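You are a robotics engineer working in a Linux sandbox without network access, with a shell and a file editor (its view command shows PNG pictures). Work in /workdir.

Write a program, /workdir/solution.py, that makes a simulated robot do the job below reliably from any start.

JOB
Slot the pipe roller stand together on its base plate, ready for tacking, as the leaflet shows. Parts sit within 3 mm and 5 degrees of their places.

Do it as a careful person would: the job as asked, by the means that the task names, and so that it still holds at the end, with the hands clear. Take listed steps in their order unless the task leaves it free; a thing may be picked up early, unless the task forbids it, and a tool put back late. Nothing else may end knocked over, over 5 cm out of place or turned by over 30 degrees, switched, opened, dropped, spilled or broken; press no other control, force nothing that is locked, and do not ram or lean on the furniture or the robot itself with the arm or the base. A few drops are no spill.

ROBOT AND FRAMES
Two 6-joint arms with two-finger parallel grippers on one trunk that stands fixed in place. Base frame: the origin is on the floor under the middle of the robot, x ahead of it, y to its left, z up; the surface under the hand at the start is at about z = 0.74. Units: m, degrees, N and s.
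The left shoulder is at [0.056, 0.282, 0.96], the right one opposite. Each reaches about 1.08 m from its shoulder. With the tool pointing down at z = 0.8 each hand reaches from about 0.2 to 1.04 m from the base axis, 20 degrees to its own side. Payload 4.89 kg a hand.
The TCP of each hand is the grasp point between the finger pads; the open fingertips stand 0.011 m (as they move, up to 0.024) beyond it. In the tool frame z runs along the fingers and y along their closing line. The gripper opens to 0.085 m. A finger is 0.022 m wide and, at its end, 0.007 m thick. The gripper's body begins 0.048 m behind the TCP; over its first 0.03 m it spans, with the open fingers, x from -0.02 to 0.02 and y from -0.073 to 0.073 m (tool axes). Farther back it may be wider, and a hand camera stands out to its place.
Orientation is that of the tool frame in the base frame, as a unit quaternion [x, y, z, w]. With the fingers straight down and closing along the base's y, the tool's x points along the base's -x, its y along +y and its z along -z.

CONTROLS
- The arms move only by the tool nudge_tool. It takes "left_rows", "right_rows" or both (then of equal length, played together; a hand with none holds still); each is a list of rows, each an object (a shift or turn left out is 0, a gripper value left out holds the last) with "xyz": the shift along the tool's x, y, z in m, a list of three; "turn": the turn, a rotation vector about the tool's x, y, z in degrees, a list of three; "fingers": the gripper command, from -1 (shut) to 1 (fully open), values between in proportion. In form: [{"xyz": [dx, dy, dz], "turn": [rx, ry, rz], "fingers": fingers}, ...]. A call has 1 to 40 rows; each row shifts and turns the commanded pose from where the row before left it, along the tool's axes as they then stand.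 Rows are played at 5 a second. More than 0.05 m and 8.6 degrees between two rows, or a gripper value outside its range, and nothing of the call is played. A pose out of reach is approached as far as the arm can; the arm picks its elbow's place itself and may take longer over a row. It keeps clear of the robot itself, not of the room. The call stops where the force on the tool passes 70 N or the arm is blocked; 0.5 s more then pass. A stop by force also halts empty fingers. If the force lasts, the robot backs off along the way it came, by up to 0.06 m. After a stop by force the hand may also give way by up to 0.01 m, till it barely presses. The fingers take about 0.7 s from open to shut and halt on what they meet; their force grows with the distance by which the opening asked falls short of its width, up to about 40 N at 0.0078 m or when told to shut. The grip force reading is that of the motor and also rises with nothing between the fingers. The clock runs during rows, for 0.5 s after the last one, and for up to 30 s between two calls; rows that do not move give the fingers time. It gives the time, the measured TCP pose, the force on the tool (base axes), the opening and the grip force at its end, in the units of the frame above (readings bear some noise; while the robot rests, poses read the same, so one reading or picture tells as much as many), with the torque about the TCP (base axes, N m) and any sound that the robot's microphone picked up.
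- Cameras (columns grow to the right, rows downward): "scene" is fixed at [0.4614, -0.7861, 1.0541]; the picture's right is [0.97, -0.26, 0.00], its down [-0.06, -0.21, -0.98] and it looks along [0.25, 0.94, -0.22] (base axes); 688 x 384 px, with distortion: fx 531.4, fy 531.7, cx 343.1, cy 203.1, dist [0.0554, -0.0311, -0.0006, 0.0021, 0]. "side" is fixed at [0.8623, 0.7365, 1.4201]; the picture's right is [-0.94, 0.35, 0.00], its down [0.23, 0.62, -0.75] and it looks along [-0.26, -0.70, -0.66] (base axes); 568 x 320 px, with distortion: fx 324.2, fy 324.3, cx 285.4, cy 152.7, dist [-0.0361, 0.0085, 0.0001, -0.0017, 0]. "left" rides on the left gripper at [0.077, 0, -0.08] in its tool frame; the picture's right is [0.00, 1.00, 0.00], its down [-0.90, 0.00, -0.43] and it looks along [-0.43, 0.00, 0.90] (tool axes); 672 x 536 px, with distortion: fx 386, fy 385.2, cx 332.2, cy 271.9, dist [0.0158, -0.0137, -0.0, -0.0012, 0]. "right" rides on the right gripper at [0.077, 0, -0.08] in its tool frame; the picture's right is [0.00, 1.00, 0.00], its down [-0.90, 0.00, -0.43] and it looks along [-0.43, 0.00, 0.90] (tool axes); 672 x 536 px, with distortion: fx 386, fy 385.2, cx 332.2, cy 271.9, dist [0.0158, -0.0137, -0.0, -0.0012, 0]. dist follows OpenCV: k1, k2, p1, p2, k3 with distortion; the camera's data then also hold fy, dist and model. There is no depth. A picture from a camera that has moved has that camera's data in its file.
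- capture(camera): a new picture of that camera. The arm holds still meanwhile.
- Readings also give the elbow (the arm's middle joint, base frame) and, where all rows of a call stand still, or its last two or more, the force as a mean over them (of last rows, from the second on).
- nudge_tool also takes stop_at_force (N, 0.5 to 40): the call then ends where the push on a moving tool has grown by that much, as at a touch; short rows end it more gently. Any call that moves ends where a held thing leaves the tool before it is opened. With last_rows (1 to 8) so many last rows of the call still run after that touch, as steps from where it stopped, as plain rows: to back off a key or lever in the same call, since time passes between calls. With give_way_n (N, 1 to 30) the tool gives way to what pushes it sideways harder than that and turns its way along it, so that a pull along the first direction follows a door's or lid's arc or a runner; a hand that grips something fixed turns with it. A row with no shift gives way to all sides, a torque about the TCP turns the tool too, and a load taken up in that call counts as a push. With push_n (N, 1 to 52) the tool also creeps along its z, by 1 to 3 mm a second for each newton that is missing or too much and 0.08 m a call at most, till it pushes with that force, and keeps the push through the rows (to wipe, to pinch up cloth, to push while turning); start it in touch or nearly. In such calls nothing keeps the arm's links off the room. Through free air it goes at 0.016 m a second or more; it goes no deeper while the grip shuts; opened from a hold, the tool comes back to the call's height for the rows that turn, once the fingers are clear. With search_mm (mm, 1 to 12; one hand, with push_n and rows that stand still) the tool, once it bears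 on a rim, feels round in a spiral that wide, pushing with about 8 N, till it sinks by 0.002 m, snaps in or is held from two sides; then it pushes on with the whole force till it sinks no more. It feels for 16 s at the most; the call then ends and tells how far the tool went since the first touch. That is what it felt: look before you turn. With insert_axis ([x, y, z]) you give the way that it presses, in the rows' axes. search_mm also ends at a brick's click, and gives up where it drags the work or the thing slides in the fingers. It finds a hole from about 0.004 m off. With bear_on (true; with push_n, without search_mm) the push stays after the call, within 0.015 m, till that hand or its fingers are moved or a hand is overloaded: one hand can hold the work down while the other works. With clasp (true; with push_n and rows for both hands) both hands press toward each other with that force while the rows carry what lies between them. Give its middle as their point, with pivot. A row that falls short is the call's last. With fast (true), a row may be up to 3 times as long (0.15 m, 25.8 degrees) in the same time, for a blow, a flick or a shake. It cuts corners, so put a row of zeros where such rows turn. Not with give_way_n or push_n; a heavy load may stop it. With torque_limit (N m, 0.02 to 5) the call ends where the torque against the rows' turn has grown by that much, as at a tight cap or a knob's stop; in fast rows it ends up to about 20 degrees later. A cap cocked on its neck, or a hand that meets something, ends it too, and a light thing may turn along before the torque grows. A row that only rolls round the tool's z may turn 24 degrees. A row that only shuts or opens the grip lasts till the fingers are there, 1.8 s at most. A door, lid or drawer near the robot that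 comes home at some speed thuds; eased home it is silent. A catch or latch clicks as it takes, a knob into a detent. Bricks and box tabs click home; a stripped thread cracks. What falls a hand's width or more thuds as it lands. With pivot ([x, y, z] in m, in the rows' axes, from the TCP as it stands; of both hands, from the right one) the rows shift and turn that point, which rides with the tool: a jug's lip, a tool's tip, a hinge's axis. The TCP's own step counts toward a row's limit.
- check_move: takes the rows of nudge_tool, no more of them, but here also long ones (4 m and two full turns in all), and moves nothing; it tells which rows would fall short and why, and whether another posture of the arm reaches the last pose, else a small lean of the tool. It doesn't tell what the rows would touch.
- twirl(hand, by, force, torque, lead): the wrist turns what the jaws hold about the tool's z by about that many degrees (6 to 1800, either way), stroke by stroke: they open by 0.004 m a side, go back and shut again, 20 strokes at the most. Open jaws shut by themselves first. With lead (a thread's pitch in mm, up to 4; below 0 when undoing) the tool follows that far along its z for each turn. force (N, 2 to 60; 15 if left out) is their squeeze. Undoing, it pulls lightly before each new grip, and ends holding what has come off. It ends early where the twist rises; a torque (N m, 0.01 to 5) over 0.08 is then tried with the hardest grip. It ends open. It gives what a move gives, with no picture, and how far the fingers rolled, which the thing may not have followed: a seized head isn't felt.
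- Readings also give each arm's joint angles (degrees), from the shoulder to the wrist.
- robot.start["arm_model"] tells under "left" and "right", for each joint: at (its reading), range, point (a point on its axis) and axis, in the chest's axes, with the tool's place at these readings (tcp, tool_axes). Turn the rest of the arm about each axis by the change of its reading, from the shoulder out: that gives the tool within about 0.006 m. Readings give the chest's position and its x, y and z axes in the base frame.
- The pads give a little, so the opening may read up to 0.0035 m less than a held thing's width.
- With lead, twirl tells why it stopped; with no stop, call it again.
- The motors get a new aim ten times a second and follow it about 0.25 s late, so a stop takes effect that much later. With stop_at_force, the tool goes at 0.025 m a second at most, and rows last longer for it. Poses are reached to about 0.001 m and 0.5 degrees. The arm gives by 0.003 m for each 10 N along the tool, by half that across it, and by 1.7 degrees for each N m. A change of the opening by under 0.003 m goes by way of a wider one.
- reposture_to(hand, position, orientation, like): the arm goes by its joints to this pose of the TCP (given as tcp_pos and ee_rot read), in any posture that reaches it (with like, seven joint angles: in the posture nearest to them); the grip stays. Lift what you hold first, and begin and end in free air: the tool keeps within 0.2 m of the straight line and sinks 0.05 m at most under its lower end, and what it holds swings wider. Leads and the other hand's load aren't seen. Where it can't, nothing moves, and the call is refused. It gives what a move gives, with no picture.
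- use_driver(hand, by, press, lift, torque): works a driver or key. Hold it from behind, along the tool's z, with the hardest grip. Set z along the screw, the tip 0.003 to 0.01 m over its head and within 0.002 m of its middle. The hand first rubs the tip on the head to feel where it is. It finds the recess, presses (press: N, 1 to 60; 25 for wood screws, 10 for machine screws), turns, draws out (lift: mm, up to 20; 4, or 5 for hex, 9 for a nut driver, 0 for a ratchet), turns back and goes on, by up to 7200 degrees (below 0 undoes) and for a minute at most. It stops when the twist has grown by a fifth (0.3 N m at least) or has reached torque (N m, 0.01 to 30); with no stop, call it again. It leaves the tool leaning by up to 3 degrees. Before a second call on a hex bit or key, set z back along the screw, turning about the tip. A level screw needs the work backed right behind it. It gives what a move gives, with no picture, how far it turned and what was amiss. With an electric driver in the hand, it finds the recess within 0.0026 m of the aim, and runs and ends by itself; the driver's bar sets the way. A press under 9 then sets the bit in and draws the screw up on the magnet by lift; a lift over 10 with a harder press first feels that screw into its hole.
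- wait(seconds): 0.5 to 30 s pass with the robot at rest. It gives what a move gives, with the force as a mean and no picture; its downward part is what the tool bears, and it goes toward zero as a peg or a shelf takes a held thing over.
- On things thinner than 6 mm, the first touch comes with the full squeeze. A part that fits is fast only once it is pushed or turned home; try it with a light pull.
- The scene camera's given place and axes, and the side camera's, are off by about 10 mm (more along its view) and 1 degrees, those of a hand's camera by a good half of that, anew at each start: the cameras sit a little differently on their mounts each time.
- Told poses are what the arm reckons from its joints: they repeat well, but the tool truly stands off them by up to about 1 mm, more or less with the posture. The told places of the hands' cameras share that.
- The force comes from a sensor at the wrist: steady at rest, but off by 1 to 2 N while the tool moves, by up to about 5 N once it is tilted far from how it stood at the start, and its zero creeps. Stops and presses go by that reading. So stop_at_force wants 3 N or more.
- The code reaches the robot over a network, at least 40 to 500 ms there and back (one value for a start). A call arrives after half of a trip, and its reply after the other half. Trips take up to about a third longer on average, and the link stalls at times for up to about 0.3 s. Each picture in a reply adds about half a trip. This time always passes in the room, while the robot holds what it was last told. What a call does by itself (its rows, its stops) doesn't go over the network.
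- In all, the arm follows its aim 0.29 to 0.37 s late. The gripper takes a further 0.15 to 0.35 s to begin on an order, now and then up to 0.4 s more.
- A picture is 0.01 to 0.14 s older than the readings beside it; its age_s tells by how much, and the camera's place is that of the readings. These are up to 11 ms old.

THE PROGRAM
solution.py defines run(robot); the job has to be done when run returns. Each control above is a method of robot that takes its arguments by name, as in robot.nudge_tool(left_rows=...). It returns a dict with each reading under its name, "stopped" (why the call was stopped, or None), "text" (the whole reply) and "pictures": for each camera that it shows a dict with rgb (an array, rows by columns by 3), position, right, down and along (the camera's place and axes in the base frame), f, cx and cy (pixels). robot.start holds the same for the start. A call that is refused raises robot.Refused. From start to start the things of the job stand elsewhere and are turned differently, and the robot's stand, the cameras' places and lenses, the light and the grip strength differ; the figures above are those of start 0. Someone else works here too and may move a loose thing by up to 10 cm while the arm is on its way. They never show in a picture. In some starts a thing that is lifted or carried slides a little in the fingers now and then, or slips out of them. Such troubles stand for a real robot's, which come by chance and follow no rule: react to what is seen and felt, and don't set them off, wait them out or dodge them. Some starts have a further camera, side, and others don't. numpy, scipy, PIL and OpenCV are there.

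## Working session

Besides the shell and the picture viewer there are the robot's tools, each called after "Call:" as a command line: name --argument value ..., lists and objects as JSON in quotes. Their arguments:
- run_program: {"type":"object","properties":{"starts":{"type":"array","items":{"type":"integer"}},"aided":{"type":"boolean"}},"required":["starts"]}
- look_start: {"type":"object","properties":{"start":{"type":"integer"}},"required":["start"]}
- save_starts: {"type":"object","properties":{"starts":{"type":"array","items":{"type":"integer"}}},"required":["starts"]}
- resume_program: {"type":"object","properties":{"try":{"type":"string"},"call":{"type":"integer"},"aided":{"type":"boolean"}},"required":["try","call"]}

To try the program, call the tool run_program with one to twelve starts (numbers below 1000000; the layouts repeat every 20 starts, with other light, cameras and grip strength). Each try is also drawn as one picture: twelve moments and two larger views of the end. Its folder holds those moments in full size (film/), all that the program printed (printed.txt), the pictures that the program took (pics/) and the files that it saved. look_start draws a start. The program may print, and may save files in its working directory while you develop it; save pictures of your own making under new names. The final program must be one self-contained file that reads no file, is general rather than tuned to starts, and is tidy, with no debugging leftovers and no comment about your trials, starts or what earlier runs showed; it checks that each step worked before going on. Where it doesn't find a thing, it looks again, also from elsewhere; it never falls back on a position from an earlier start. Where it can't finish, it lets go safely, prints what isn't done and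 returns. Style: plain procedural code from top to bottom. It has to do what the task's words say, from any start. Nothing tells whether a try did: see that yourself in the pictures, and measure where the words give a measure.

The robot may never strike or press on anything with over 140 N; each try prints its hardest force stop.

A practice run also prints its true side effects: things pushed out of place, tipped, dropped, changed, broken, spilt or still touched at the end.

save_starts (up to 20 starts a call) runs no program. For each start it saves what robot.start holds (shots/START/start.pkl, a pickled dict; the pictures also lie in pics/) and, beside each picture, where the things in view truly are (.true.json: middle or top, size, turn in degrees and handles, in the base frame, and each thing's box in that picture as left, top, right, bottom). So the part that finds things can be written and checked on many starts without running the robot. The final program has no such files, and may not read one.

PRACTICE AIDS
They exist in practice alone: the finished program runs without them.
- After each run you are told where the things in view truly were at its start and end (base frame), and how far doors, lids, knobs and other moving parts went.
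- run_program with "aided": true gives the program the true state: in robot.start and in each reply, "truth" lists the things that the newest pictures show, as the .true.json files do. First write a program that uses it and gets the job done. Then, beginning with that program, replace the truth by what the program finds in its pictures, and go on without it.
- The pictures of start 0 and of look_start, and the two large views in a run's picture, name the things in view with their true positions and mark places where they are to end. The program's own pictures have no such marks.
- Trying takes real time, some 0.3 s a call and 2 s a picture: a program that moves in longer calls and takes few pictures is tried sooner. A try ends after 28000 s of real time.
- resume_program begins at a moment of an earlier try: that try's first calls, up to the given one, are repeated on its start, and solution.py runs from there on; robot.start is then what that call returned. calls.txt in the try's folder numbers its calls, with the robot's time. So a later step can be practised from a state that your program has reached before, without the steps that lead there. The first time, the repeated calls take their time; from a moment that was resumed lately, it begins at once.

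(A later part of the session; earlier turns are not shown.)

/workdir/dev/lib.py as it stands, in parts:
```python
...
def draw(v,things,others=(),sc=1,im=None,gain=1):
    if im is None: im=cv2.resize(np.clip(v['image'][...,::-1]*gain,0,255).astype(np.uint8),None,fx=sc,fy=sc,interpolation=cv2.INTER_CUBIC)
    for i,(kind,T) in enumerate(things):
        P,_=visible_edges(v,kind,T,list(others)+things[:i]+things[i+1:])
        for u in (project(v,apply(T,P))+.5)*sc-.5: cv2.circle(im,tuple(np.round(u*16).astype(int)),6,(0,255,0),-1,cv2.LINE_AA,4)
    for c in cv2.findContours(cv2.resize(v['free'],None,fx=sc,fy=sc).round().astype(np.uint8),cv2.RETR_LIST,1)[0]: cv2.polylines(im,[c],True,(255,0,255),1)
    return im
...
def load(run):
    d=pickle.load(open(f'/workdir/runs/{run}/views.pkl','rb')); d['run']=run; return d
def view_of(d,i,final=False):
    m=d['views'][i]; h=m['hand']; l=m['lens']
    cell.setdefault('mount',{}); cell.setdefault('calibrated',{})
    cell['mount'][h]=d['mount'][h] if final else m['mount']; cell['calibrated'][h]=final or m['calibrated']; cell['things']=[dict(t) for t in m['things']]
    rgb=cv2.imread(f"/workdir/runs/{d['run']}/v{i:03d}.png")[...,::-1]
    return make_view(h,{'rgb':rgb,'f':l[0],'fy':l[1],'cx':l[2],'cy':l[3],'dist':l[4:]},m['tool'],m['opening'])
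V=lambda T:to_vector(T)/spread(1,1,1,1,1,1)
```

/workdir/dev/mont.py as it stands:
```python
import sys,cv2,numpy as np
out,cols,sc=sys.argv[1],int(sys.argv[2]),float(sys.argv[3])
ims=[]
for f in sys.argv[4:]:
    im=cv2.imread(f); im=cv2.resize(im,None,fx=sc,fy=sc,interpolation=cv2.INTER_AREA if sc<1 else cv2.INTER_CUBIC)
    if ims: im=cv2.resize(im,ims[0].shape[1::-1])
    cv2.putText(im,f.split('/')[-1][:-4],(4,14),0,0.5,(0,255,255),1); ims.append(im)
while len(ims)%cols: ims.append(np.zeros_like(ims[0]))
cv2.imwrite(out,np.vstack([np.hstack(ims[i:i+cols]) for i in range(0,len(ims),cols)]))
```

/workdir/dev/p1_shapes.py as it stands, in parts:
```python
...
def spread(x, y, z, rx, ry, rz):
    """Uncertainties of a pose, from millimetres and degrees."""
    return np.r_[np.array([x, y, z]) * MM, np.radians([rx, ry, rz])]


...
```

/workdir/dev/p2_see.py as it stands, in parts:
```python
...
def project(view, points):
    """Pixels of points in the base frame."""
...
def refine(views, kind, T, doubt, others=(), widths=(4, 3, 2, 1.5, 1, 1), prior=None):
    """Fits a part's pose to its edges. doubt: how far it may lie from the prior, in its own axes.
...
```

Call:
run_program --starts '[104,105,106,107,108,110,111,112,114,115,116,117]' --aided true

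```text
start 104: the program ran to its end; ended at 713 s after 321 calls; force stops 0; side effects: none; picture: runs/010_start104/film.png
truly, at the start (base frame, m): slotted base plate middle [0.657, 0.009, 0.744], turned 90.0 degrees; cross web middle [0.626, 0.3, 0.775], turned -90.0 degrees; cross web middle [0.668, 0.3, 0.775], turned -90.0 degrees; cross web middle [0.71, 0.3, 0.775], turned -90.0 degrees; notched side cheek middle [0.752, 0.3, 0.787], turned -90.0 degrees; notched side cheek middle [0.794, 0.3, 0.787], turned -90.0 degrees; orange roller middle [0.77, -0.249, 0.777], turned -90.0 degrees; loop handle middle [0.655, -0.225, 0.779], turned -90.0 degrees; orange roller middle [0.77, -0.359, 0.777], turned -90.0 degrees; loop handle middle [0.655, -0.28, 0.779], turned -90.0 degrees; coppered weld nut middle [0.521, -0.119, 0.747], turned 122.0 degrees; coppered weld nut middle [0.557, -0.482, 0.747], turned 18.0 degrees; coppered weld nut middle [0.853, -0.48, 0.747], turned -47.0 degrees; coppered weld nut middle [0.501, -0.328, 0.747], turned 0.0 degrees
truly, at the end (base frame, m): slotted base plate middle [0.657, 0.009, 0.744], turned 90.0 degrees; cross web middle [0.657, 0.009, 0.766], turned 0.0 degrees; cross web middle [0.658, -0.071, 0.766], turned 0.0 degrees; cross web middle [0.657, 0.089, 0.766], turned 0.0 degrees; notched side cheek middle [0.685, 0.01, 0.778], turned -90.0 degrees; notched side cheek middle [0.629, 0.009, 0.778], turned -90.0 degrees; orange roller middle [0.657, -0.038, 0.803], turned -90.0 degrees; loop handle middle [0.657, 0.132, 0.775], turned -90.0 degrees; orange roller middle [0.657, 0.058, 0.803], turned -90.0 degrees; loop handle middle [0.658, -0.113, 0.775], turned -90.0 degrees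; coppered weld nut middle [0.716, -0.113, 0.751], turned 151.0 degrees; coppered weld nut middle [0.598, -0.113, 0.751], turned 30.0 degrees; coppered weld nut middle [0.597, 0.131, 0.751], turned -30.0 degrees; coppered weld nut middle [0.716, 0.131, 0.751], turned -29.0 degrees
t=713 real=895 views=76

start 105: the program ran to its end; ended at 458 s after 186 calls; force stops 0; side effects: none; picture: runs/010_start105/film.png
truly, at the start (base frame, m): slotted base plate middle [0.789, 0.028, 0.744], turned -88.0 degrees; cross web middle [0.676, 0.3, 0.775], turned -90.0 degrees; cross web middle [0.718, 0.3, 0.775], turned -90.0 degrees; cross web middle [0.76, 0.3, 0.775], turned -90.0 degrees; notched side cheek middle [0.802, 0.3, 0.787], turned -90.0 degrees; notched side cheek middle [0.844, 0.3, 0.787], turned -90.0 degrees; orange roller middle [0.82, -0.249, 0.777], turned -90.0 degrees; loop handle middle [0.705, -0.225, 0.779], turned -90.0 degrees; orange roller middle [0.82, -0.359, 0.777], turned -90.0 degrees; loop handle middle [0.705, -0.28, 0.779], turned -90.0 degrees; coppered weld nut middle [0.857, -0.157, 0.747], turned 66.0 degrees; coppered weld nut middle [0.772, 0.018, 0.755], turned 52.0 degrees; coppered weld nut middle [0.773, -0.498, 0.747], turned 164.0 degrees; coppered weld nut middle [0.887, -0.323, 0.747], turned 112.0 degrees; roller stand leaflet middle [0.997, -0.026, 0.873], turned -88.0 degrees
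truly, at the end (base frame, m): slotted base plate middle [0.789, 0.028, 0.744], turned -88.0 degrees; cross web middle [0.676, 0.3, 0.775], turned -90.0 degrees; cross web middle [0.718, 0.3, 0.775], turned -90.0 degrees; cross web middle [0.76, 0.3, 0.775], turned -90.0 degrees; notched side cheek middle [0.802, 0.3, 0.787], turned -90.0 degrees; notched side cheek middle [0.844, 0.3, 0.787], turned -90.0 degrees; orange roller middle [0.82, -0.249, 0.777], turned -90.0 degrees; loop handle middle [0.705, -0.225, 0.779], turned -90.0 degrees; orange roller middle [0.82, -0.359, 0.777], turned -90.0 degrees; loop handle middle [0.705, -0.28, 0.779], turned -90.0 degrees; coppered weld nut middle [0.734, -0.096, 0.751], turned 92.0 degrees; coppered weld nut middle [0.726, 0.148, 0.751], turned 32.0 degrees; coppered weld nut middle [0.851, -0.092, 0.751], turned 152.0 degrees; coppered weld nut middle [0.887, -0.323, 0.747], turned 112.0 degrees
Not done: nut
t=458 real=524 views=66

start 106: the program ran to its end; ended at 470 s after 201 calls; force stops 0; side effects: none; picture: runs/010_start106/film.png
truly, at the start (base frame, m): slotted base plate middle [0.611, 0.175, 0.744], turned -87.0 degrees; cross web middle [0.526, 0.45, 0.775], turned -90.0 degrees; cross web middle [0.568, 0.45, 0.775], turned -90.0 degrees; cross web middle [0.61, 0.45, 0.775], turned -90.0 degrees; notched side cheek middle [0.652, 0.45, 0.787], turned -90.0 degrees; notched side cheek middle [0.694, 0.45, 0.787], turned -90.0 degrees; orange roller middle [0.67, -0.099, 0.777], turned -90.0 degrees; loop handle middle [0.555, -0.075, 0.779], turned -90.0 degrees; orange roller middle [0.67, -0.209, 0.777], turned -90.0 degrees; loop handle middle [0.555, -0.13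, 0.779], turned -90.0 degrees; coppered weld nut middle [0.419, 0.131, 0.747], turned -106.0 degrees; coppered weld nut middle [0.549, -0.359, 0.747], turned -138.0 degrees; coppered weld nut middle [0.46, -0.234, 0.747], turned 10.0 degrees; coppered weld nut middle [0.715, -0.005, 0.747], turned -6.0 degrees; roller stand leaflet middle [0.916, 0.139, 0.873], turned -103.0 degrees; folding rule middle [0.99, -0.31, 0.757], turned -82.0 degrees
truly, at the end (base frame, m): slotted base plate middle [0.611, 0.175, 0.744], turned -87.0 degrees; cross web middle [0.526, 0.45, 0.775], turned -90.0 degrees; cross web middle [0.568, 0.45, 0.775], turned -90.0 degrees; cross web middle [0.61, 0.45, 0.775], turned -90.0 degrees; notched side cheek middle [0.652, 0.45, 0.787], turned -90.0 degrees; notched side cheek middle [0.694, 0.45, 0.787], turned -90.0 degrees; orange roller middle [0.67, -0.099, 0.777], turned -90.0 degrees; loop handle middle [0.555, -0.075, 0.779], turned -90.0 degrees; orange roller middle [0.67, -0.209, 0.777], turned -90.0 degrees; loop handle middle [0.555, -0.13, 0.779], turned -90.0 degrees; coppered weld nut middle [0.545, 0.294, 0.751], turned -87.0 degrees; coppered weld nut middle [0.559, 0.05, 0.751], turned -147.0 degrees; coppered weld nut middle [0.472, -0.2, 0.749], turned 21.0 degrees; coppered weld nut middle [0.676, 0.057, 0.751], turned -27.0 degrees
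Not done: nut
t=469 real=571 views=68

start 107: the program ran to its end; ended at 679 s after 252 calls; force stops 0; side effects: ps web1 is still touched; picture: runs/010_start107/film.png
truly, at the start (base frame, m): slotted base plate middle [0.605, 0.059, 0.744], turned 3.0 degrees; cross web middle [0.576, 0.3, 0.775], turned -90.0 degrees; cross web middle [0.618, 0.3, 0.775], turned -90.0 degrees; cross web middle [0.66, 0.3, 0.775], turned -90.0 degrees; notched side cheek middle [0.702, 0.3, 0.787], turned -90.0 degrees; notched side cheek middle [0.744, 0.3, 0.787], turned -90.0 degrees; orange roller middle [0.72, -0.249, 0.777], turned -90.0 degrees; loop handle middle [0.605, -0.225, 0.779], turned -90.0 degrees; orange roller middle [0.72, -0.359, 0.777], turned -90.0 degrees; loop handle middle [0.605, -0.28, 0.779], turned -90.0 degrees; coppered weld nut middle [0.849, -0.141, 0.747], turned -7.0 degrees; coppered weld nut middle [0.682, -0.06, 0.747], turned 17.0 degrees; coppered weld nut middle [0.638, -0.131, 0.747], turned -158.0 degrees; coppered weld nut middle [0.635, -0.066, 0.747], turned -107.0 degrees; folding rule middle [1.04, -0.46, 0.757], turned -82.0 degrees
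truly, at the end (base frame, m): slotted base plate middle [0.605, 0.059, 0.744], turned 3.0 degrees; cross web middle [0.449, 0.499, 0.998], turned -180.0 degrees; cross web middle [0.525, 0.055, 0.766], turned 93.0 degrees; cross web middle [0.605, 0.059, 0.766], turned 93.0 degrees; notched side cheek middle [0.604, 0.087, 0.778], turned -177.0 degrees; notched side cheek middle [0.607, 0.031, 0.778], turned -177.0 degrees; orange roller middle [0.72, -0.249, 0.777], turned -90.0 degrees; loop handle middle [0.605, -0.225, 0.779], turned -90.0 degrees; orange roller middle [0.72, -0.359, 0.777], turned -90.0 degrees; loop handle middle [0.605, -0.28, 0.779], turned -90.0 degrees; coppered weld nut middle [0.48, 0.112, 0.751], turned -57.0 degrees; coppered weld nut middle [0.73, 0.007, 0.751], turned 3.0 degrees; coppered weld nut middle [0.486, -0.006, 0.751], turned -177.0 degrees; coppered weld nut middle [0.724, 0.125, 0.751], turned -117.0 degrees
Not done: web
t=678 real=904 views=64

start 108: the program ran to its end; ended at 657 s after 271 calls; force stops 0; side effects: ps web2 is still touched; picture: runs/010_start108/film.png
truly, at the start (base frame, m): slotted base plate middle [0.669, 0.178, 0.744], turned -179.0 degrees; cross web middle [0.626, 0.45, 0.775], turned -90.0 degrees; cross web middle [0.668, 0.45, 0.775], turned -90.0 degrees; cross web middle [0.71, 0.45, 0.775], turned -90.0 degrees; notched side cheek middle [0.752, 0.45, 0.787], turned -90.0 degrees; notched side cheek middle [0.794, 0.45, 0.787], turned -90.0 degrees; orange roller middle [0.77, -0.099, 0.777], turned -90.0 degrees; loop handle middle [0.655, -0.075, 0.779], turned -90.0 degrees; orange roller middle [0.77, -0.209, 0.777], turned -90.0 degrees;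 loop handle middle [0.655, -0.13, 0.779], turned -90.0 degrees; coppered weld nut middle [0.905, -0.1, 0.747], turned -92.0 degrees; coppered weld nut middle [0.759, -0.293, 0.747], turned 98.0 degrees; coppered weld nut middle [0.744, 0.045, 0.747], turned -154.0 degrees; coppered weld nut middle [0.652, 0.046, 0.747], turned 48.0 degrees; roller stand leaflet middle [0.953, 0.155, 0.873], turned -92.0 degrees
truly, at the end (base frame, m): slotted base plate middle [0.669, 0.176, 0.744], turned -178.0 degrees; cross web middle [0.589, 0.173, 0.766], turned 92.0 degrees; cross web middle [0.45, 0.499, 0.997], turned 180.0 degrees; cross web middle [0.71, 0.45, 0.775], turned -90.0 degrees; notched side cheek middle [0.668, 0.204, 0.778], turned -178.0 degrees; notched side cheek middle [0.67, 0.148, 0.778], turned -178.0 degrees; orange roller middle [0.77, -0.099, 0.777], turned -90.0 degrees; loop handle middle [0.655, -0.075, 0.779], turned -90.0 degrees; orange roller middle [0.77, -0.209, 0.777], turned -90.0 degrees; loop handle middle [0.655, -0.13, 0.779], turned -90.0 degrees; coppered weld nut middle [0.544, 0.231, 0.751], turned -179.0 degrees; coppered weld nut middle [0.548, 0.113, 0.751], turned 61.0 degrees; coppered weld nut middle [0.788, 0.239, 0.751], turned -178.0 degrees; coppered weld nut middle [0.793, 0.121, 0.751], turned 2.0 degrees
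Not done: web
t=657 real=917 views=73

start 110: the program ran to its end; ended at 724 s after 321 calls; force stops 0; side effects: none; picture: runs/010_start110/film.png
truly, at the start (base frame, m): slotted base plate middle [0.747, 0.105, 0.744], turned -68.0 degrees; cross web middle [0.626, 0.4, 0.775], turned -90.0 degrees; cross web middle [0.668, 0.4, 0.775], turned -90.0 degrees; cross web middle [0.71, 0.4, 0.775], turned -90.0 degrees; notched side cheek middle [0.752, 0.4, 0.787], turned -90.0 degrees; notched side cheek middle [0.794, 0.4, 0.787], turned -90.0 degrees; orange roller middle [0.77, -0.149, 0.777], turned -90.0 degrees; loop handle middle [0.655, -0.125, 0.779], turned -90.0 degrees; orange roller middle [0.77, -0.259, 0.777], turned -90.0 degrees; loop handle middle [0.655, -0.18, 0.779], turned -90.0 degrees; coppered weld nut middle [0.748, -0.021, 0.755], turned -146.0 degrees; coppered weld nut middle [0.563, 0.024, 0.747], turned 13.0 degrees; coppered weld nut middle [0.563, -0.106, 0.747], turned 66.0 degrees; coppered weld nut middle [0.894, -0.237, 0.747], turned -64.0 degrees
truly, at the end (base frame, m): slotted base plate middle [0.748, 0.105, 0.744], turned -68.0 degrees; cross web middle [0.718, 0.179, 0.766], turned -158.0 degrees; cross web middle [0.748, 0.105, 0.766], turned -158.0 degrees; cross web middle [0.778, 0.031, 0.766], turned -158.0 degrees; notched side cheek middle [0.774, 0.115, 0.778], turned 112.0 degrees; notched side cheek middle [0.722, 0.095, 0.778], turned 112.0 degrees; orange roller middle [0.728, 0.149, 0.803], turned -68.0 degrees; loop handle middle [0.703, 0.218, 0.775], turned -69.0 degrees; orange roller middle [0.765, 0.061, 0.803], turned -68.0 degrees; loop handle middle [0.794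, -0.008, 0.775], turned -68.0 degrees; coppered weld nut middle [0.739, -0.03, 0.751], turned -128.0 degrees; coppered weld nut middle [0.648, 0.196, 0.751], turned 52.0 degrees; coppered weld nut middle [0.757, 0.24, 0.751], turned 112.0 degrees; coppered weld nut middle [0.848, 0.014, 0.751], turned -68.0 degrees
t=724 real=866 views=76

start 111: the program ran to its end; ended at 900 s after 383 calls; force stops 0; side effects: none; picture: runs/010_start111/film.png
truly, at the start (base frame, m): slotted base plate middle [0.806, 0.07, 0.744], turned 96.0 degrees; cross web middle [0.676, 0.35, 0.775], turned -90.0 degrees; cross web middle [0.718, 0.35, 0.775], turned -90.0 degrees; cross web middle [0.76, 0.35, 0.775], turned -90.0 degrees; notched side cheek middle [0.802, 0.35, 0.787], turned -90.0 degrees; notched side cheek middle [0.844, 0.35, 0.787], turned -90.0 degrees; orange roller middle [0.82, -0.199, 0.777], turned -90.0 degrees; loop handle middle [0.705, -0.175, 0.779], turned -90.0 degrees; orange roller middle [0.82, -0.309, 0.777], turned -90.0 degrees; loop handle middle [0.705, -0.23, 0.779], turned -90.0 degrees; coppered weld nut middle [0.675, 0.014, 0.747], turned -57.0 degrees; coppered weld nut middle [0.64, -0.047, 0.747], turned 148.0 degrees; coppered weld nut middle [0.774, -0.412, 0.747], turned 95.0 degrees; coppered weld nut middle [0.56, -0.273, 0.747], turned -56.0 degrees
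truly, at the end (base frame, m): slotted base plate middle [0.806, 0.07, 0.744], turned 96.0 degrees; cross web middle [0.798, 0.15, 0.766], turned -174.0 degrees; cross web middle [0.814, -0.009, 0.766], turned -174.0 degrees; cross web middle [0.806, 0.07, 0.766], turned -174.0 degrees; notched side cheek middle [0.834, 0.073, 0.778], turned 96.0 degrees; notched side cheek middle [0.778, 0.068, 0.778], turned 96.0 degrees; orange roller middle [0.8, 0.118, 0.803], turned -84.0 degrees; loop handle middle [0.794, 0.192, 0.775], turned -84.0 degrees; orange roller middle [0.811, 0.023, 0.803], turned -84.0 degrees; loop handle middle [0.818, -0.051, 0.775], turned -84.0 degrees; coppered weld nut middle [0.877, -0.045, 0.751], turned -24.0 degrees; coppered weld nut middle [0.734, 0.186, 0.751], turned 156.0 degrees; coppered weld nut middle [0.76, -0.057, 0.751], turned 96.0 degrees; coppered weld nut middle [0.852, 0.198, 0.751], turned 155.0 degrees
t=900 real=1046 views=96

start 112: the program ran to its end; ended at 726 s after 319 calls; force stops 0; side effects: none; picture: runs/010_start112/film.png
truly, at the start (base frame, m): slotted base plate middle [0.579, 0.19, 0.744], turned 101.0 degrees; cross web middle [0.576, 0.45, 0.775], turned -90.0 degrees; cross web middle [0.618, 0.45, 0.775], turned -90.0 degrees; cross web middle [0.66, 0.45, 0.775], turned -90.0 degrees; notched side cheek middle [0.702, 0.45, 0.787], turned -90.0 degrees; notched side cheek middle [0.744, 0.45, 0.787], turned -90.0 degrees; orange roller middle [0.72, -0.099, 0.777], turned -90.0 degrees; loop handle middle [0.605, -0.075, 0.779], turned -90.0 degrees; orange roller middle [0.72, -0.209, 0.777], turned -90.0 degrees; loop handle middle [0.605, -0.13, 0.779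], turned -90.0 degrees; coppered weld nut middle [0.665, -0.294, 0.747], turned -65.0 degrees; coppered weld nut middle [0.589, -0.3, 0.747], turned 69.0 degrees; coppered weld nut middle [0.742, 0.008, 0.747], turned 151.0 degrees; coppered weld nut middle [0.696, -0.008, 0.747], turned 111.0 degrees
truly, at the end (base frame, m): slotted base plate middle [0.579, 0.19, 0.744], turned 101.0 degrees; cross web middle [0.579, 0.19, 0.766], turned -170.0 degrees; cross web middle [0.594, 0.112, 0.766], turned -169.0 degrees; cross web middle [0.564, 0.269, 0.766], turned -169.0 degrees; notched side cheek middle [0.607, 0.195, 0.779], turned -79.0 degrees; notched side cheek middle [0.551, 0.185, 0.779], turned 101.0 degrees; orange roller middle [0.588, 0.143, 0.803], turned -79.0 degrees; loop handle middle [0.601, 0.07, 0.775], turned -79.0 degrees; orange roller middle [0.57, 0.238, 0.803], turned -79.0 degrees; loop handle middle [0.557, 0.31, 0.775], turned -79.0 degrees; coppered weld nut middle [0.543, 0.06, 0.751], turned -139.0 degrees; coppered weld nut middle [0.498, 0.3, 0.751], turned 41.0 degrees; coppered weld nut middle [0.615, 0.321, 0.751], turned 161.0 degrees; coppered weld nut middle [0.659, 0.081, 0.751], turned 101.0 degrees
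t=726 real=868 views=76

start 114: the program ran to its end; ended at 482 s after 212 calls; force stops 0; side effects: none; picture: runs/010_start114/film.png
truly, at the start (base frame, m): slotted base plate middle [0.751, 0.007, 0.744], turned -92.0 degrees; cross web middle [0.626, 0.3, 0.775], turned -90.0 degrees; cross web middle [0.668, 0.3, 0.775], turned -90.0 degrees; cross web middle [0.71, 0.3, 0.775], turned -90.0 degrees; notched side cheek middle [0.752, 0.3, 0.787], turned -90.0 degrees; notched side cheek middle [0.794, 0.3, 0.787], turned -90.0 degrees; orange roller middle [0.77, -0.249, 0.777], turned -90.0 degrees; loop handle middle [0.655, -0.225, 0.779], turned -90.0 degrees; orange roller middle [0.77, -0.359, 0.777], turned -90.0 degrees; loop handle middle [0.655, -0.28, 0.779], turned -90.0 degrees; coppered weld nut middle [0.657, 0.012, 0.749], turned 174.0 degrees; coppered weld nut middle [0.548, -0.359, 0.747], turned 22.0 degrees; coppered weld nut middle [0.851, -0.192, 0.747], turned 1.0 degrees; coppered weld nut middle [0.811, -0.135, 0.755], turned 144.0 degrees
truly, at the end (base frame, m): slotted base plate middle [0.751, 0.007, 0.744], turned -92.0 degrees; cross web middle [0.626, 0.3, 0.775], turned -90.0 degrees; cross web middle [0.668, 0.3, 0.775], turned -90.0 degrees; cross web middle [0.71, 0.3, 0.775], turned -90.0 degrees; notched side cheek middle [0.752, 0.3, 0.787], turned -90.0 degrees; notched side cheek middle [0.794, 0.3, 0.787], turned -90.0 degrees; orange roller middle [0.77, -0.249, 0.777], turned -90.0 degrees; loop handle middle [0.655, -0.225, 0.779], turned -90.0 degrees; orange roller middle [0.77, -0.359, 0.777], turned -90.0 degrees; loop handle middle [0.655, -0.28, 0.779], turned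 -90.0 degrees; coppered weld nut middle [0.657, 0.012, 0.749], turned 174.0 degrees; coppered weld nut middle [0.64, -0.115, 0.749], turned 84.0 degrees; coppered weld nut middle [0.697, 0.131, 0.751], turned -32.0 degrees; coppered weld nut middle [0.805, -0.117, 0.751], turned 148.0 degrees
Not done: nut
t=482 real=576 views=72

start 115: the program ran to its end; ended at 685 s after 324 calls; force stops 0; side effects: none; picture: runs/010_start115/film.png
truly, at the start (base frame, m): slotted base plate middle [0.721, 0.159, 0.744], turned -10.0 degrees; cross web middle [0.676, 0.45, 0.775], turned -90.0 degrees; cross web middle [0.718, 0.45, 0.775], turned -90.0 degrees; cross web middle [0.76, 0.45, 0.775], turned -90.0 degrees; notched side cheek middle [0.802, 0.45, 0.787], turned -90.0 degrees; notched side cheek middle [0.844, 0.45, 0.787], turned -90.0 degrees; orange roller middle [0.82, -0.099, 0.777], turned -90.0 degrees; loop handle middle [0.705, -0.075, 0.779], turned -90.0 degrees; orange roller middle [0.82, -0.209, 0.777], turned -90.0 degrees; loop handle middle [0.705, -0.13, 0.779], turned -90.0 degrees; coppered weld nut middle [0.586, -0.072, 0.747], turned 137.0 degrees; coppered weld nut middle [0.74, 0.19, 0.755], turned 82.0 degrees; coppered weld nut middle [0.558, -0.23, 0.747], turned 96.0 degrees; coppered weld nut middle [0.605, -0.154, 0.747], turned -14.0 degrees
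truly, at the end (base frame, m): slotted base plate middle [0.721, 0.159, 0.744], turned -10.0 degrees; cross web middle [0.8, 0.145, 0.766], turned -100.0 degrees; cross web middle [0.721, 0.159, 0.766], turned -100.0 degrees; cross web middle [0.642, 0.172, 0.766], turned -100.0 degrees; notched side cheek middle [0.726, 0.186, 0.778], turned 170.0 degrees; notched side cheek middle [0.716, 0.131, 0.778], turned 171.0 degrees; orange roller middle [0.768, 0.149, 0.803], turned -10.0 degrees; loop handle middle [0.841, 0.138, 0.775], turned -9.0 degrees; orange roller middle [0.673, 0.166, 0.803], turned -9.0 degrees; loop handle middle [0.6, 0.179, 0.775], turned -10.0 degrees; coppered weld nut middle [0.61, 0.237, 0.751], turned 170.0 degrees; coppered weld nut middle [0.591, 0.121, 0.751], turned 110.0 degrees; coppered weld nut middle [0.85, 0.196, 0.751], turned 110.0 degrees; coppered weld nut middle [0.831, 0.08, 0.751], turned -10.0 degrees
t=685 real=861 views=76

start 116: the program ran to its end; ended at 771 s after 346 calls; force stops 0; side effects: none; picture: runs/010_start116/film.png
truly, at the start (base frame, m): slotted base plate middle [0.608, 0.021, 0.744], turned -109.0 degrees; cross web middle [0.576, 0.3, 0.775], turned -90.0 degrees; cross web middle [0.618, 0.3, 0.775], turned -90.0 degrees; cross web middle [0.66, 0.3, 0.775], turned -90.0 degrees; notched side cheek middle [0.702, 0.3, 0.787], turned -90.0 degrees; notched side cheek middle [0.744, 0.3, 0.787], turned -90.0 degrees; orange roller middle [0.72, -0.249, 0.777], turned -90.0 degrees; loop handle middle [0.605, -0.225, 0.779], turned -90.0 degrees; orange roller middle [0.72, -0.359, 0.777], turned -90.0 degrees; loop handle middle [0.605, -0.28, 0.779], turned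 -90.0 degrees; coppered weld nut middle [0.528, -0.025, 0.755], turned -39.0 degrees; coppered weld nut middle [0.651, -0.486, 0.747], turned -132.0 degrees; coppered weld nut middle [0.52, -0.466, 0.747], turned -84.0 degrees; coppered weld nut middle [0.494, -0.22, 0.747], turned 150.0 degrees
truly, at the end (base frame, m): slotted base plate middle [0.608, 0.021, 0.744], turned -109.0 degrees; cross web middle [0.582, -0.054, 0.766], turned -19.0 degrees; cross web middle [0.608, 0.021, 0.766], turned -19.0 degrees; cross web middle [0.634, 0.097, 0.766], turned 161.0 degrees; notched side cheek middle [0.581, 0.03, 0.778], turned -109.0 degrees; notched side cheek middle [0.634, 0.012, 0.778], turned -109.0 degrees; orange roller middle [0.623, 0.067, 0.803], turned -109.0 degrees; loop handle middle [0.568, -0.095, 0.775], turned -109.0 degrees; orange roller middle [0.592, -0.024, 0.803], turned -109.0 degrees; loop handle middle [0.648, 0.136, 0.775], turned -109.0 degrees; coppered weld nut middle [0.624, -0.113, 0.751], turned -49.0 degrees; coppered weld nut middle [0.703, 0.118, 0.751], turned -169.0 degrees; coppered weld nut middle [0.512, -0.075, 0.751], turned -109.0 degrees; coppered weld nut middle [0.592, 0.155, 0.751], turned 131.0 degrees
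t=771 real=943 views=88

start 117: the program ran to its end; ended at 841 s after 343 calls; force stops 0; side effects: none; picture: runs/010_start117/film.png
truly, at the start (base frame, m): slotted base plate middle [0.676, -0.01, 0.744], turned -72.0 degrees; cross web middle [0.626, 0.3, 0.775], turned -90.0 degrees; cross web middle [0.668, 0.3, 0.775], turned -90.0 degrees; cross web middle [0.71, 0.3, 0.775], turned -90.0 degrees; notched side cheek middle [0.752, 0.3, 0.787], turned -90.0 degrees; notched side cheek middle [0.794, 0.3, 0.787], turned -90.0 degrees; orange roller middle [0.77, -0.249, 0.777], turned -90.0 degrees; loop handle middle [0.655, -0.225, 0.779], turned -90.0 degrees; orange roller middle [0.77, -0.359, 0.777], turned -90.0 degrees; loop handle middle [0.655, -0.28, 0.779], turned -90.0 degrees; coppered weld nut middle [0.63, -0.084, 0.755], turned -163.0 degrees; coppered weld nut middle [0.741, -0.018, 0.755], turned 4.0 degrees; coppered weld nut middle [0.764, -0.451, 0.747], turned -12.0 degrees; coppered weld nut middle [0.846, -0.143, 0.747], turned 145.0 degrees; roller stand leaflet middle [1.033, 0.089, 0.873], turned -98.0 degrees; ear defenders middle [1.06, 0.48, 0.781], turned -100.0 degrees
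truly, at the end (base frame, m): slotted base plate middle [0.676, -0.01, 0.744], turned -72.0 degrees; cross web middle [0.676, -0.01, 0.766], turned 18.0 degrees; cross web middle [0.651, 0.066, 0.766], turned 18.0 degrees; cross web middle [0.7, -0.086, 0.766], turned -162.0 degrees; notched side cheek middle [0.703, -0.001, 0.778], turned -72.0 degrees; notched side cheek middle [0.649, -0.019, 0.778], turned -72.0 degrees; orange roller middle [0.69, -0.056, 0.803], turned -72.0 degrees; loop handle middle [0.638, 0.106, 0.775], turned -72.0 degrees; orange roller middle [0.661, 0.036, 0.803], turned -72.0 degrees; loop handle middle [0.714, -0.126, 0.775], turned -72.0 degrees; coppered weld nut middle [0.581, 0.087, 0.751], turned -131.0 degrees; coppered weld nut middle [0.658, -0.144, 0.751], turned 48.0 degrees; coppered weld nut middle [0.694, 0.125, 0.751], turned 48.0 degrees; coppered weld nut middle [0.77, -0.107, 0.751], turned 168.0 degrees
t=841 real=1011 views=83
```

```bash
cd /workdir/runs; for d in 010*; do echo "== $d search $(grep -c search_mm $d/log.txt)"; grep -E "False|left the tool|Error|none" $d/log.txt | cut -c1-130 | head -8; done
```

```text
== 010_start104 search 1
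== 010_start105 search 0
 278.3 next_transfer none [0.1s]
 313.6 next_transfer none [0.1s]
 348.6 next_transfer none [0.1s]
 381.4 next_transfer none [0.1s]
 413.9 next_transfer none [0.1s]
== 010_start106 search 0
 219.3 next_transfer none [0.0s]
 279.6   #119 left {} p [487.2 -67.6 910.5] F [-0.6, -1.3, -0.3] w 0.0 stopped in row 9 (left hand): the held thing left the tool
 281.9 place ==> False [0.1s]
 307.2 next_transfer none [0.0s]
 381.6 next_transfer none [0.0s]
 432.3 pick ==> False [0.2s]
== 010_start107 search 3
 547.5 is_seated ==> False [0.2s]
 669.4 place ==> False [2.2s]
== 010_start108 search 4
 240.2 pick ==> False [0.2s]
 310.6 next_transfer none [0.0s]
 534.4 is_seated ==> False [0.2s]
 648.7 place ==> False [2.1s]
== 010_start110 search 1
== 010_start111 search 0
 200.7   #84 right {} p [ 707.3 -112.4  912.3] F [0.0, -1.0, 1.4] w 0.0 stopped in row 11 (right hand): the held thing left the to
 203.4 place ==> False [0.1s]
 257.6 pick ==> False [0.2s]
 327.3 next_transfer none [0.0s]
== 010_start112 search 0
== 010_start114 search 0
 198.2   #85 right {} p [ 688.8 -113.1  811.7] F [0.3, -0.9, -0.4] w 0.0 stopped in row 8 (right hand): the held thing left the to
 201.1 place ==> False [0.1s]
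 251.2 pick ==> False [0.2s]
 314.8 next_transfer none [0.0s]
 364.5 pick ==> False [0.2s]
 391.1 next_transfer none [0.0s]
 447.2 pick ==> False [0.2s]
== 010_start115 search 0
== 010_start116 search 0
 253.0 next_transfer none [0.0s]
 284.1 next_transfer none [0.0s]
== 010_start117 search 1
 256.9   #104 right {} p [ 771.  -108.1  909.3] F [-0.1, -0.2, 0.1] w 0.0 stopped in row 8 (right hand): the held thing left the t
 259.4 place ==> False [0.0s]
```

```bash
cd /workdir/runs; for s in 107 108; do echo == $s; awk '$1>440' 010_start$s/log.txt | grep -E "web|#.*(stop_at|search)|==>" | grep -v "next_tr" | cut -c1-135 | sed 's/stopped in row//; s/{.stop_at_force.: \(.\)}/sf\1/; s/\[.\..s\]//; s/{.push_n.: 15, .search_mm.: 2.5}/SEARCH/' | head -32; done
```

```text
== 107
 449.4 locate v48 web d=[ 0.13  0.92 -0.22  0.25 -0.    0.08] share 0.98 
 452.4   #181 left sf7 p [618.1 300.4 797.8] F [-0.3, 0.4, 0.6] w 0.022 
 460.8 pick ==> True 
 472.4 locate v49 web d=[ 0.12  0.1   0.25  0.04 -0.81 -0.09] share 0.76 
 472.4 locate v49 web d=[-0.29  0.1  -0.    0.04 -0.01 -0.1 ] share 0.75 
 475.7 locate v50 web d=[-0.11  0.15  1.39  0.05 -1.11 -0.12] share 0.85 
 475.7 locate v50 web d=[-0.33  0.13 -0.    0.09 -0.02 -0.12] share 0.84 
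 478.1   #191 left sf8 p [525.1  54.9 789. ] F [-0.1, -0.3, -0.5] w 0.0047  36 (left hand): TOUCH
 491.2 place ==> True 
 491.2 locate v51 web d=[-0.64 -0.43 -2.02 -0.45  1.31 -0.47] share 0.94 
 491.2 is_seated ==> True 
 506.0 locate v52 web d=[ 0.15  0.89 -0.2  -0.44  0.01  0.3 ] share 0.84 
 509.1   #201 left sf7 p [659.7 300.1 798.3] F [-0.1, 0.1, 0.6] w 0.022 
 517.4 pick ==> True 
 529.0 locate v53 web d=[ 0.07  0.15 -0.04 -0.04  0.67 -0.05] share 0.80 
 529.0 locate v53 web d=[ 0.07  0.16 -0.   -0.06 -0.01 -0.04] share 0.79 
 532.3 locate v54 web d=[ 0.17  0.13 -0.06 -0.05 -0.48 -0.04] share 0.82 
 532.3 locate v54 web d=[ 0.11  0.14 -0.   -0.06 -0.   -0.05] share 0.80 
 534.7   #211 left sf8 p [605.   59.6 789.3] F [-0.1, 0.7, 0.8] w 0.0047  36 (left hand): TOUCH
 547.5 place ==> True 
 547.5 locate v55 web d=[-0.17 -0.19 -2.6  -0.5   0.69 -0.34] share 0.92 
 547.5 is_seated ==> False 
 556.4 locate v56 web d=[-1.05 -0.22 -0.05 -0.41 -0.02 -0.  ] share 0.88 
 556.4 locate v56 web d=[-0.18 -0.68  0.   -0.01 -0.    0.01] share 0.23 
 556.4 locate v56 web d=[-0.15 -0.2   0.   -0.35  0.   -0.8 ] share 0.25 
 556.4 locate v56 web d=[-1.81  1.74 -0.02  0.68 -0.   -0.93] share 0.47 
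 556.4 locate v56 web d=[ 1.9   1.68 -0.01  0.65 -0.01 -0.96] share 0.49 
 556.4 locate v56 web d=[-0.21 -0.87  0.01 -0.28 -0.    0.03] share 0.22 
 556.4 locate v56 web d=[ 1.81  1.68 -0.01  0.72 -0.   -0.98] share 0.46 
 556.4 locate v56 web d=[ 0.81  0.18  0.02 -0.22  0.01 -0.06] share 0.39 
 556.4 find_in_holder web [[524.3, 55.8, 746.1, -87.6], [575.8, 300.2, 758.0, -90.1]] 
 565.8 locate v57 web d=[ 0.16 -0.19 -0.22  0.29  0.   -0.07] share 0.97 
== 108
 443.1 place ==> True 
 443.1 is_seated ==> True 
 456.4   #200 left sf7 p [795.  449.2 799.7] F [0.1, 0.5, 1.1] w 0.0221 
 464.1 pick ==> True 
 477.6   #210 left sf8 p [669.4 148.6 790.9] F [0.3, 1.2, -1.4] w 0.0048  13 (left hand): TOUCH
 485.4 place ==> True 
 485.4 is_seated ==> True 
 496.8 locate v61 web d=[-0.11  0.47 -0.01 -0.26  0.01 -0.03] share 0.91 
 499.3   #220 left sf7 p [626.1 449.7 798.6] F [0.4, 1.1, 1.2] w 0.0221 
 506.8 pick ==> True 
 517.7 locate v62 web d=[ 0.46  0.   -5.32 -0.01 -0.33 -0.04] share 0.86 
 517.7 locate v62 web d=[ 1.31  0.21 -0.01 -0.07 -0.   -0.05] share 0.72 
 520.4 locate v63 web d=[ 0.48  0.   -5.31  0.   -0.38 -0.05] share 0.88 
 520.4 locate v63 web d=[ 0.91  0.19 -0.01 -0.06 -0.01 -0.07] share 0.77 
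 522.2   #230 left sf8 p [588.5 173.4 794.2] F [0.5, 1.9, 0.8] w 0.0048  37 (left hand): TOUCH
 534.4 place ==> True 
 534.4 locate v64 web d=[ 0.52 -1.06 -4.37 -1.13  0.35 -0.48] share 0.93 
 534.4 is_seated ==> False 
 541.9 locate v65 web d=[-0.57  0.06 -0.23 -0.33 -0.01  0.77] share 0.94 
 541.9 locate v65 web d=[-0.61  0.49 -0.18 -0.34 -0.   -0.15] share 0.91 
 541.9 locate v65 web d=[ 1.42  1.5  -0.05  1.28  0.01 -0.94] share 0.53 
 541.9 locate v65 web d=[ 1.6   1.52 -0.02  1.29 -0.    0.02] share 0.50 
 541.9 locate v65 web d=[-1.05  1.5  -0.04  1.24 -0.01  1.  ] share 0.49 
 541.9 locate v65 web d=[ 1.85  1.53 -0.03  1.32  0.01  0.03] share 0.51 
 541.9 locate v65 web d=[-0.6  -1.42  0.   -0.11 -0.   -0.05] share 0.30 
 541.9 locate v65 web d=[-1.28 -0.04 -0.01 -0.23 -0.    0.98] share 0.30 
 541.9 find_in_holder web [[708.3, 449.6, 759.1, -90.4], [666.7, 449.8, 759.0, -90.3]] 
 551.5 locate v66 web d=[ 0.06  1.02 -0.31 -0.27 -0.01  0.28] share 0.92 
 553.9   #242 left sf7 p [667.8 449.3 799.1] F [-0.3, 0.8, 0.7] w 0.0221 
 561.2 pick ==> True 
 572.1 locate v67 web d=[ 0.86 -0.08 -2.55 -0.07  0.31 -0.07] share 0.80 
 572.1 locate v67 web d=[ 0.7   0.15 -0.01 -0.12 -0.    0.01] share 0.87 
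```

```bash
cd /workdir/runs; for s in 105 106 108 111 116; do echo == $s; grep -E "find_nuts" 010_start$s/log.txt | head -2 | cut -c1-260; done; grep -h -E "find_leaflet" 010*/log.txt | cut -c1-100; grep -h -E "find_flat" 010*/log.txt | awk '{print $3,$(NF-1)}' | sort | awk '{a[$1]=a[$1]" "$2} END{for(k in a)print k,a[k]}'; cd 010_start105; python ../../dev/mont.py /tmp/a.png 3 0.8 v000.png v001.png v002.png v003.png v004.png v005.png
```

```text
== 105
 135.7 find_nuts [[771.0, 18.0, 752.0], [856.0, -157.0, 744.0], [771.0, -498.0, 744.0], [886.0, -324.0, 744.0]] unclear [] [1.0s]
 313.6 find_nuts [[725.0, 148.0, 749.0], [732.0, -96.0, 749.0], [850.0, -93.0, 748.0], [886.0, -324.0, 744.0]] unclear [[837.0, 358.0, 755.0]] [1.0s]
== 106
 127.4 find_nuts [[549.0, -360.0, 744.0], [714.0, -6.0, 744.0]] unclear [[679.0, 504.0, 755.0], [678.0, 400.0, 755.0], [896.0, 590.0, 744.0], [544.0, -38.0, 744.0]] [0.7s]
 250.7 find_nuts [[558.0, 50.0, 748.0], [675.0, 56.0, 749.0], [461.0, -234.0, 744.0]] unclear [] [0.1s]
== 108
 125.7 find_nuts [[651.0, 45.0, 744.0], [757.0, -293.0, 744.0], [904.0, -100.0, 744.0], [743.0, 44.0, 744.0]] unclear [[705.0, 519.0, 756.0], [785.0, -80.0, 756.0], [736.0, 481.0, 756.0], [778.0, 386.0, 756.0], [991.0, 599.0, 744.0], [788.0, 419.0, 756.0]] [1.
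 269.9 find_nuts [[792.0, 120.0, 749.0], [789.0, 238.0, 749.0], [669.0, -307.0, 744.0]] unclear [[778.0, 404.0, 756.0]] [0.5s]
== 111
 126.8 find_nuts [[641.0, -47.0, 744.0], [674.0, 14.0, 744.0], [776.0, -412.0, 744.0], [561.0, -273.0, 744.0]] unclear [[796.0, 353.0, 755.0]] [0.9s]
 234.4 find_nuts [[734.0, 185.0, 749.0], [675.0, 13.0, 744.0], [627.0, -138.0, 744.0], [776.0, -413.0, 744.0]] unclear [[779.0, -274.0, 756.0]] [0.8s]
== 116
 120.1 find_nuts [[528.0, -25.0, 752.0], [650.0, -487.0, 744.0], [519.0, -466.0, 744.0]] unclear [] [0.5s]
 284.1 find_nuts [[623.0, -113.0, 749.0], [702.0, 118.0, 749.0], [512.0, -75.0, 749.0]] unclear [] [0.6s]
  24.6 find_leaflet [ 876.86   80.41  740.17   -0.47   -1.72 -101.64] 0.48 [1.1s]
  29.6 find_leaflet [909.97 -44.65 740.15   0.23  -0.16 -86.65] 0.25 [1.2s]
  28.6 find_leaflet [ 833.57  160.45  739.71   -0.01    0.35 -102.98] 0.37 [1.1s]
  30.3 find_leaflet [902.13  -5.41 740.72  -0.59  -0.95 -85.93] 0.37 [1.3s]
  28.8 find_leaflet [854.45 161.28 740.78  -0.3   -0.22 -91.48] 0.45 [1.1s]
  26.6 find_leaflet [939.69 117.05 740.39   0.03  -0.52 -89.72] 0.51 [1.2s]
  26.9 find_leaflet [950.81  86.11 740.04  -0.14  -1.16 -92.07] 0.50 [1.2s]
  28.2 find_leaflet [871.08 231.37 740.41   0.06  -0.24 -84.8 ] 0.40 [1.1s]
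  26.5 find_leaflet [ 924.91 -105.02  740.04    1.57    0.42  -82.81] 0.55 [1.2s]
  25.2 find_leaflet [955.47 200.97 739.52   0.24  -0.57 -82.33] 0.50 [1.2s]
  25.5 find_leaflet [861.58  51.14 739.77  -0.61  -1.68 -94.41] 0.64 [1.2s]
  29.3 find_leaflet [943.54 107.48 739.39  -0.08   0.09 -97.44] 0.50 [1.3s]
board  0.76 0.81 0.84 0.84 0.88 0.88 0.89 0.89 0.90 0.91 0.92 0.95
plate  0.80 0.80 0.81 0.83 0.83 0.83 0.84 0.84 0.84 0.85 0.85 0.85 0.85 0.86 0.86 0.86 0.86 0.86 0.87 0.87 0.87 0.87 0.87 0.87 0.87 0.88 0.88 0.88 0.88 0.88 0.88 0.88 0.89 0.90 0.90 0.91
rack  0.61 0.62 0.63 0.63 0.63 0.64 0.65 0.65 0.66 0.66 0.67 0.69
```

View /tmp/a.png

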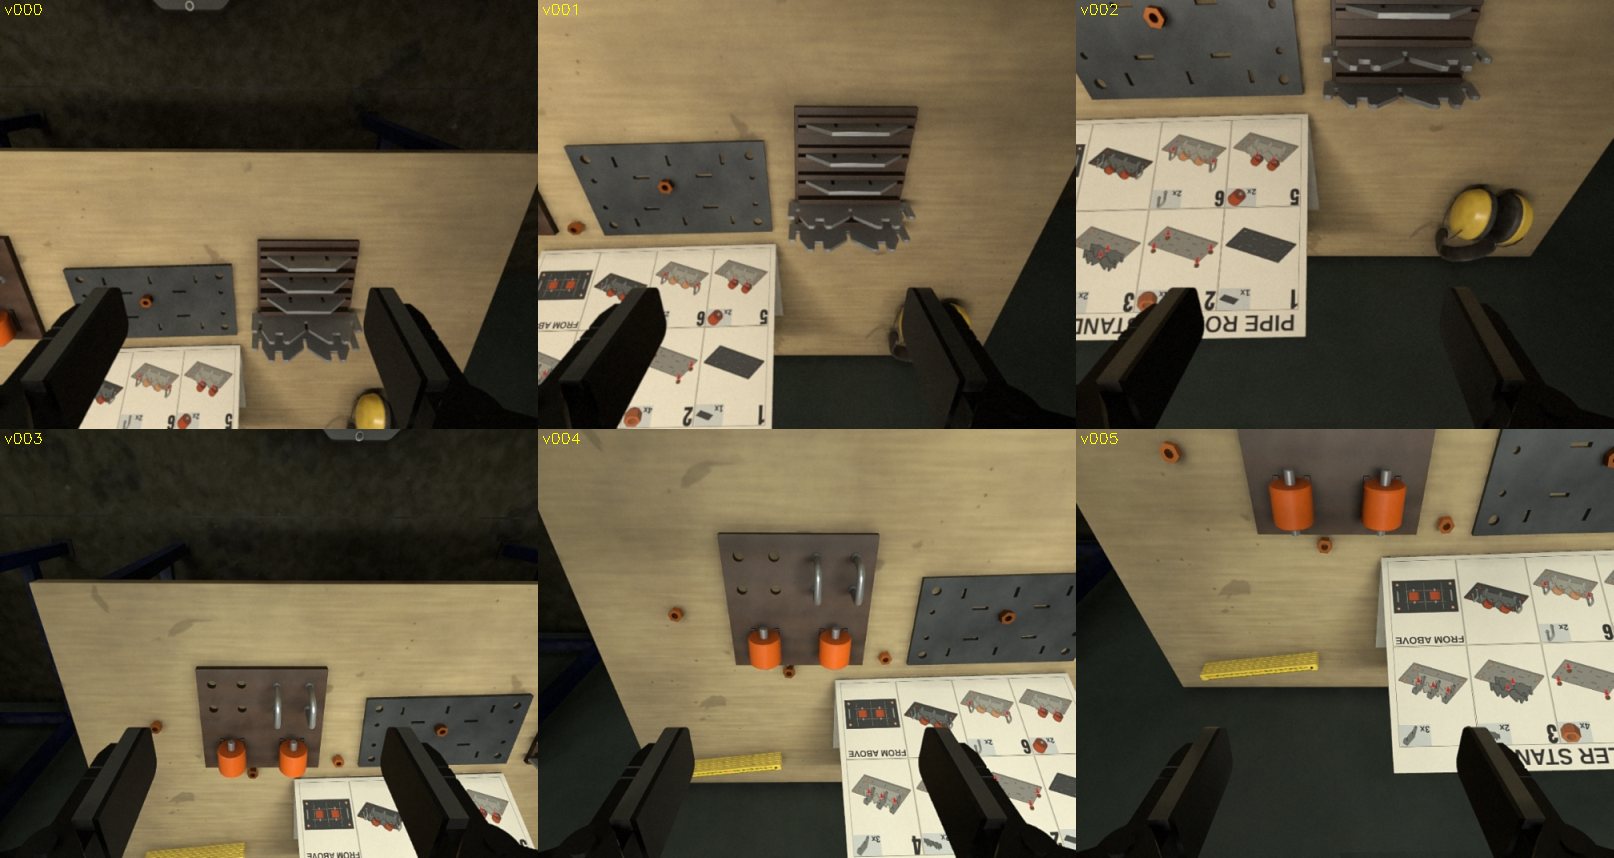

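```bash
cd /workdir/dev; cat > t2.py <<'E'
from lib import *
ims=[]
for run,i,p in (('010_start106',3,(.46,-.234)),('010_start106',0,(.419,.131)),('010_start116',3,(.494,-.22)),('010_start116',4,(.494,-.22)),('010_start111',3,(.56,-.273)),('010_start105',5,(.887,-.323))):
    d=load(run); v=view_of(d,i,True); u=project(v,np.r_[p,.748]).astype(int)
    im=np.pad(v['image'][...,::-1],((50,50),(50,50),(0,0)))[u[1]+20:u[1]+80,u[0]+20:u[0]+80]
    ims.append(cv2.resize(im.astype(np.uint8),None,fx=3.7,fy=3.7,interpolation=cv2.INTER_CUBIC))
top=np.hstack(ims); ims=[]
for run,i in (('010_start105',2),('010_start106',5)):
    d=load(run); v=view_of(d,i,True); L=[t for t in d['things'] if t['kind']=='leaflet'][0]['pose']
    T,sh,_=refine([view_of(d,j,True) for j in (1,2,4,5)],'leaflet',L,spread(15,15,.1,.01,.01,3),(),(12,10,8,6,4,3,2,2)); print(V(T),sh)
    ims.append(draw(v,[('leaflet',T)]))
b=np.hstack(ims); cv2.imwrite('/tmp/a.png',np.vstack([np.pad(top,((0,0),(0,b.shape[1]-top.shape[1]),(0,0))),b]))
E
python t2.py
```

```text
Traceback (most recent call last):
  File "/workdir/dev/t2.py", line 6, in <module>
    ims.append(cv2.resize(im.astype(np.uint8),None,fx=3.7,fy=3.7,interpolation=cv2.INTER_CUBIC))
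               ~~~~~~~~~~^^^^^^^^^^^^^^^^^^^^^^^^^^^^^^^^^^^^^^^^^^^^^^^^^^^^^^^^^^^^^^^^^^^^^^
cv2.error: OpenCV(4.12.0) /io/opencv/modules/imgproc/src/resize.cpp:4208: error: (-215:Assertion failed) !ssize.empty() in function 'resize'
```

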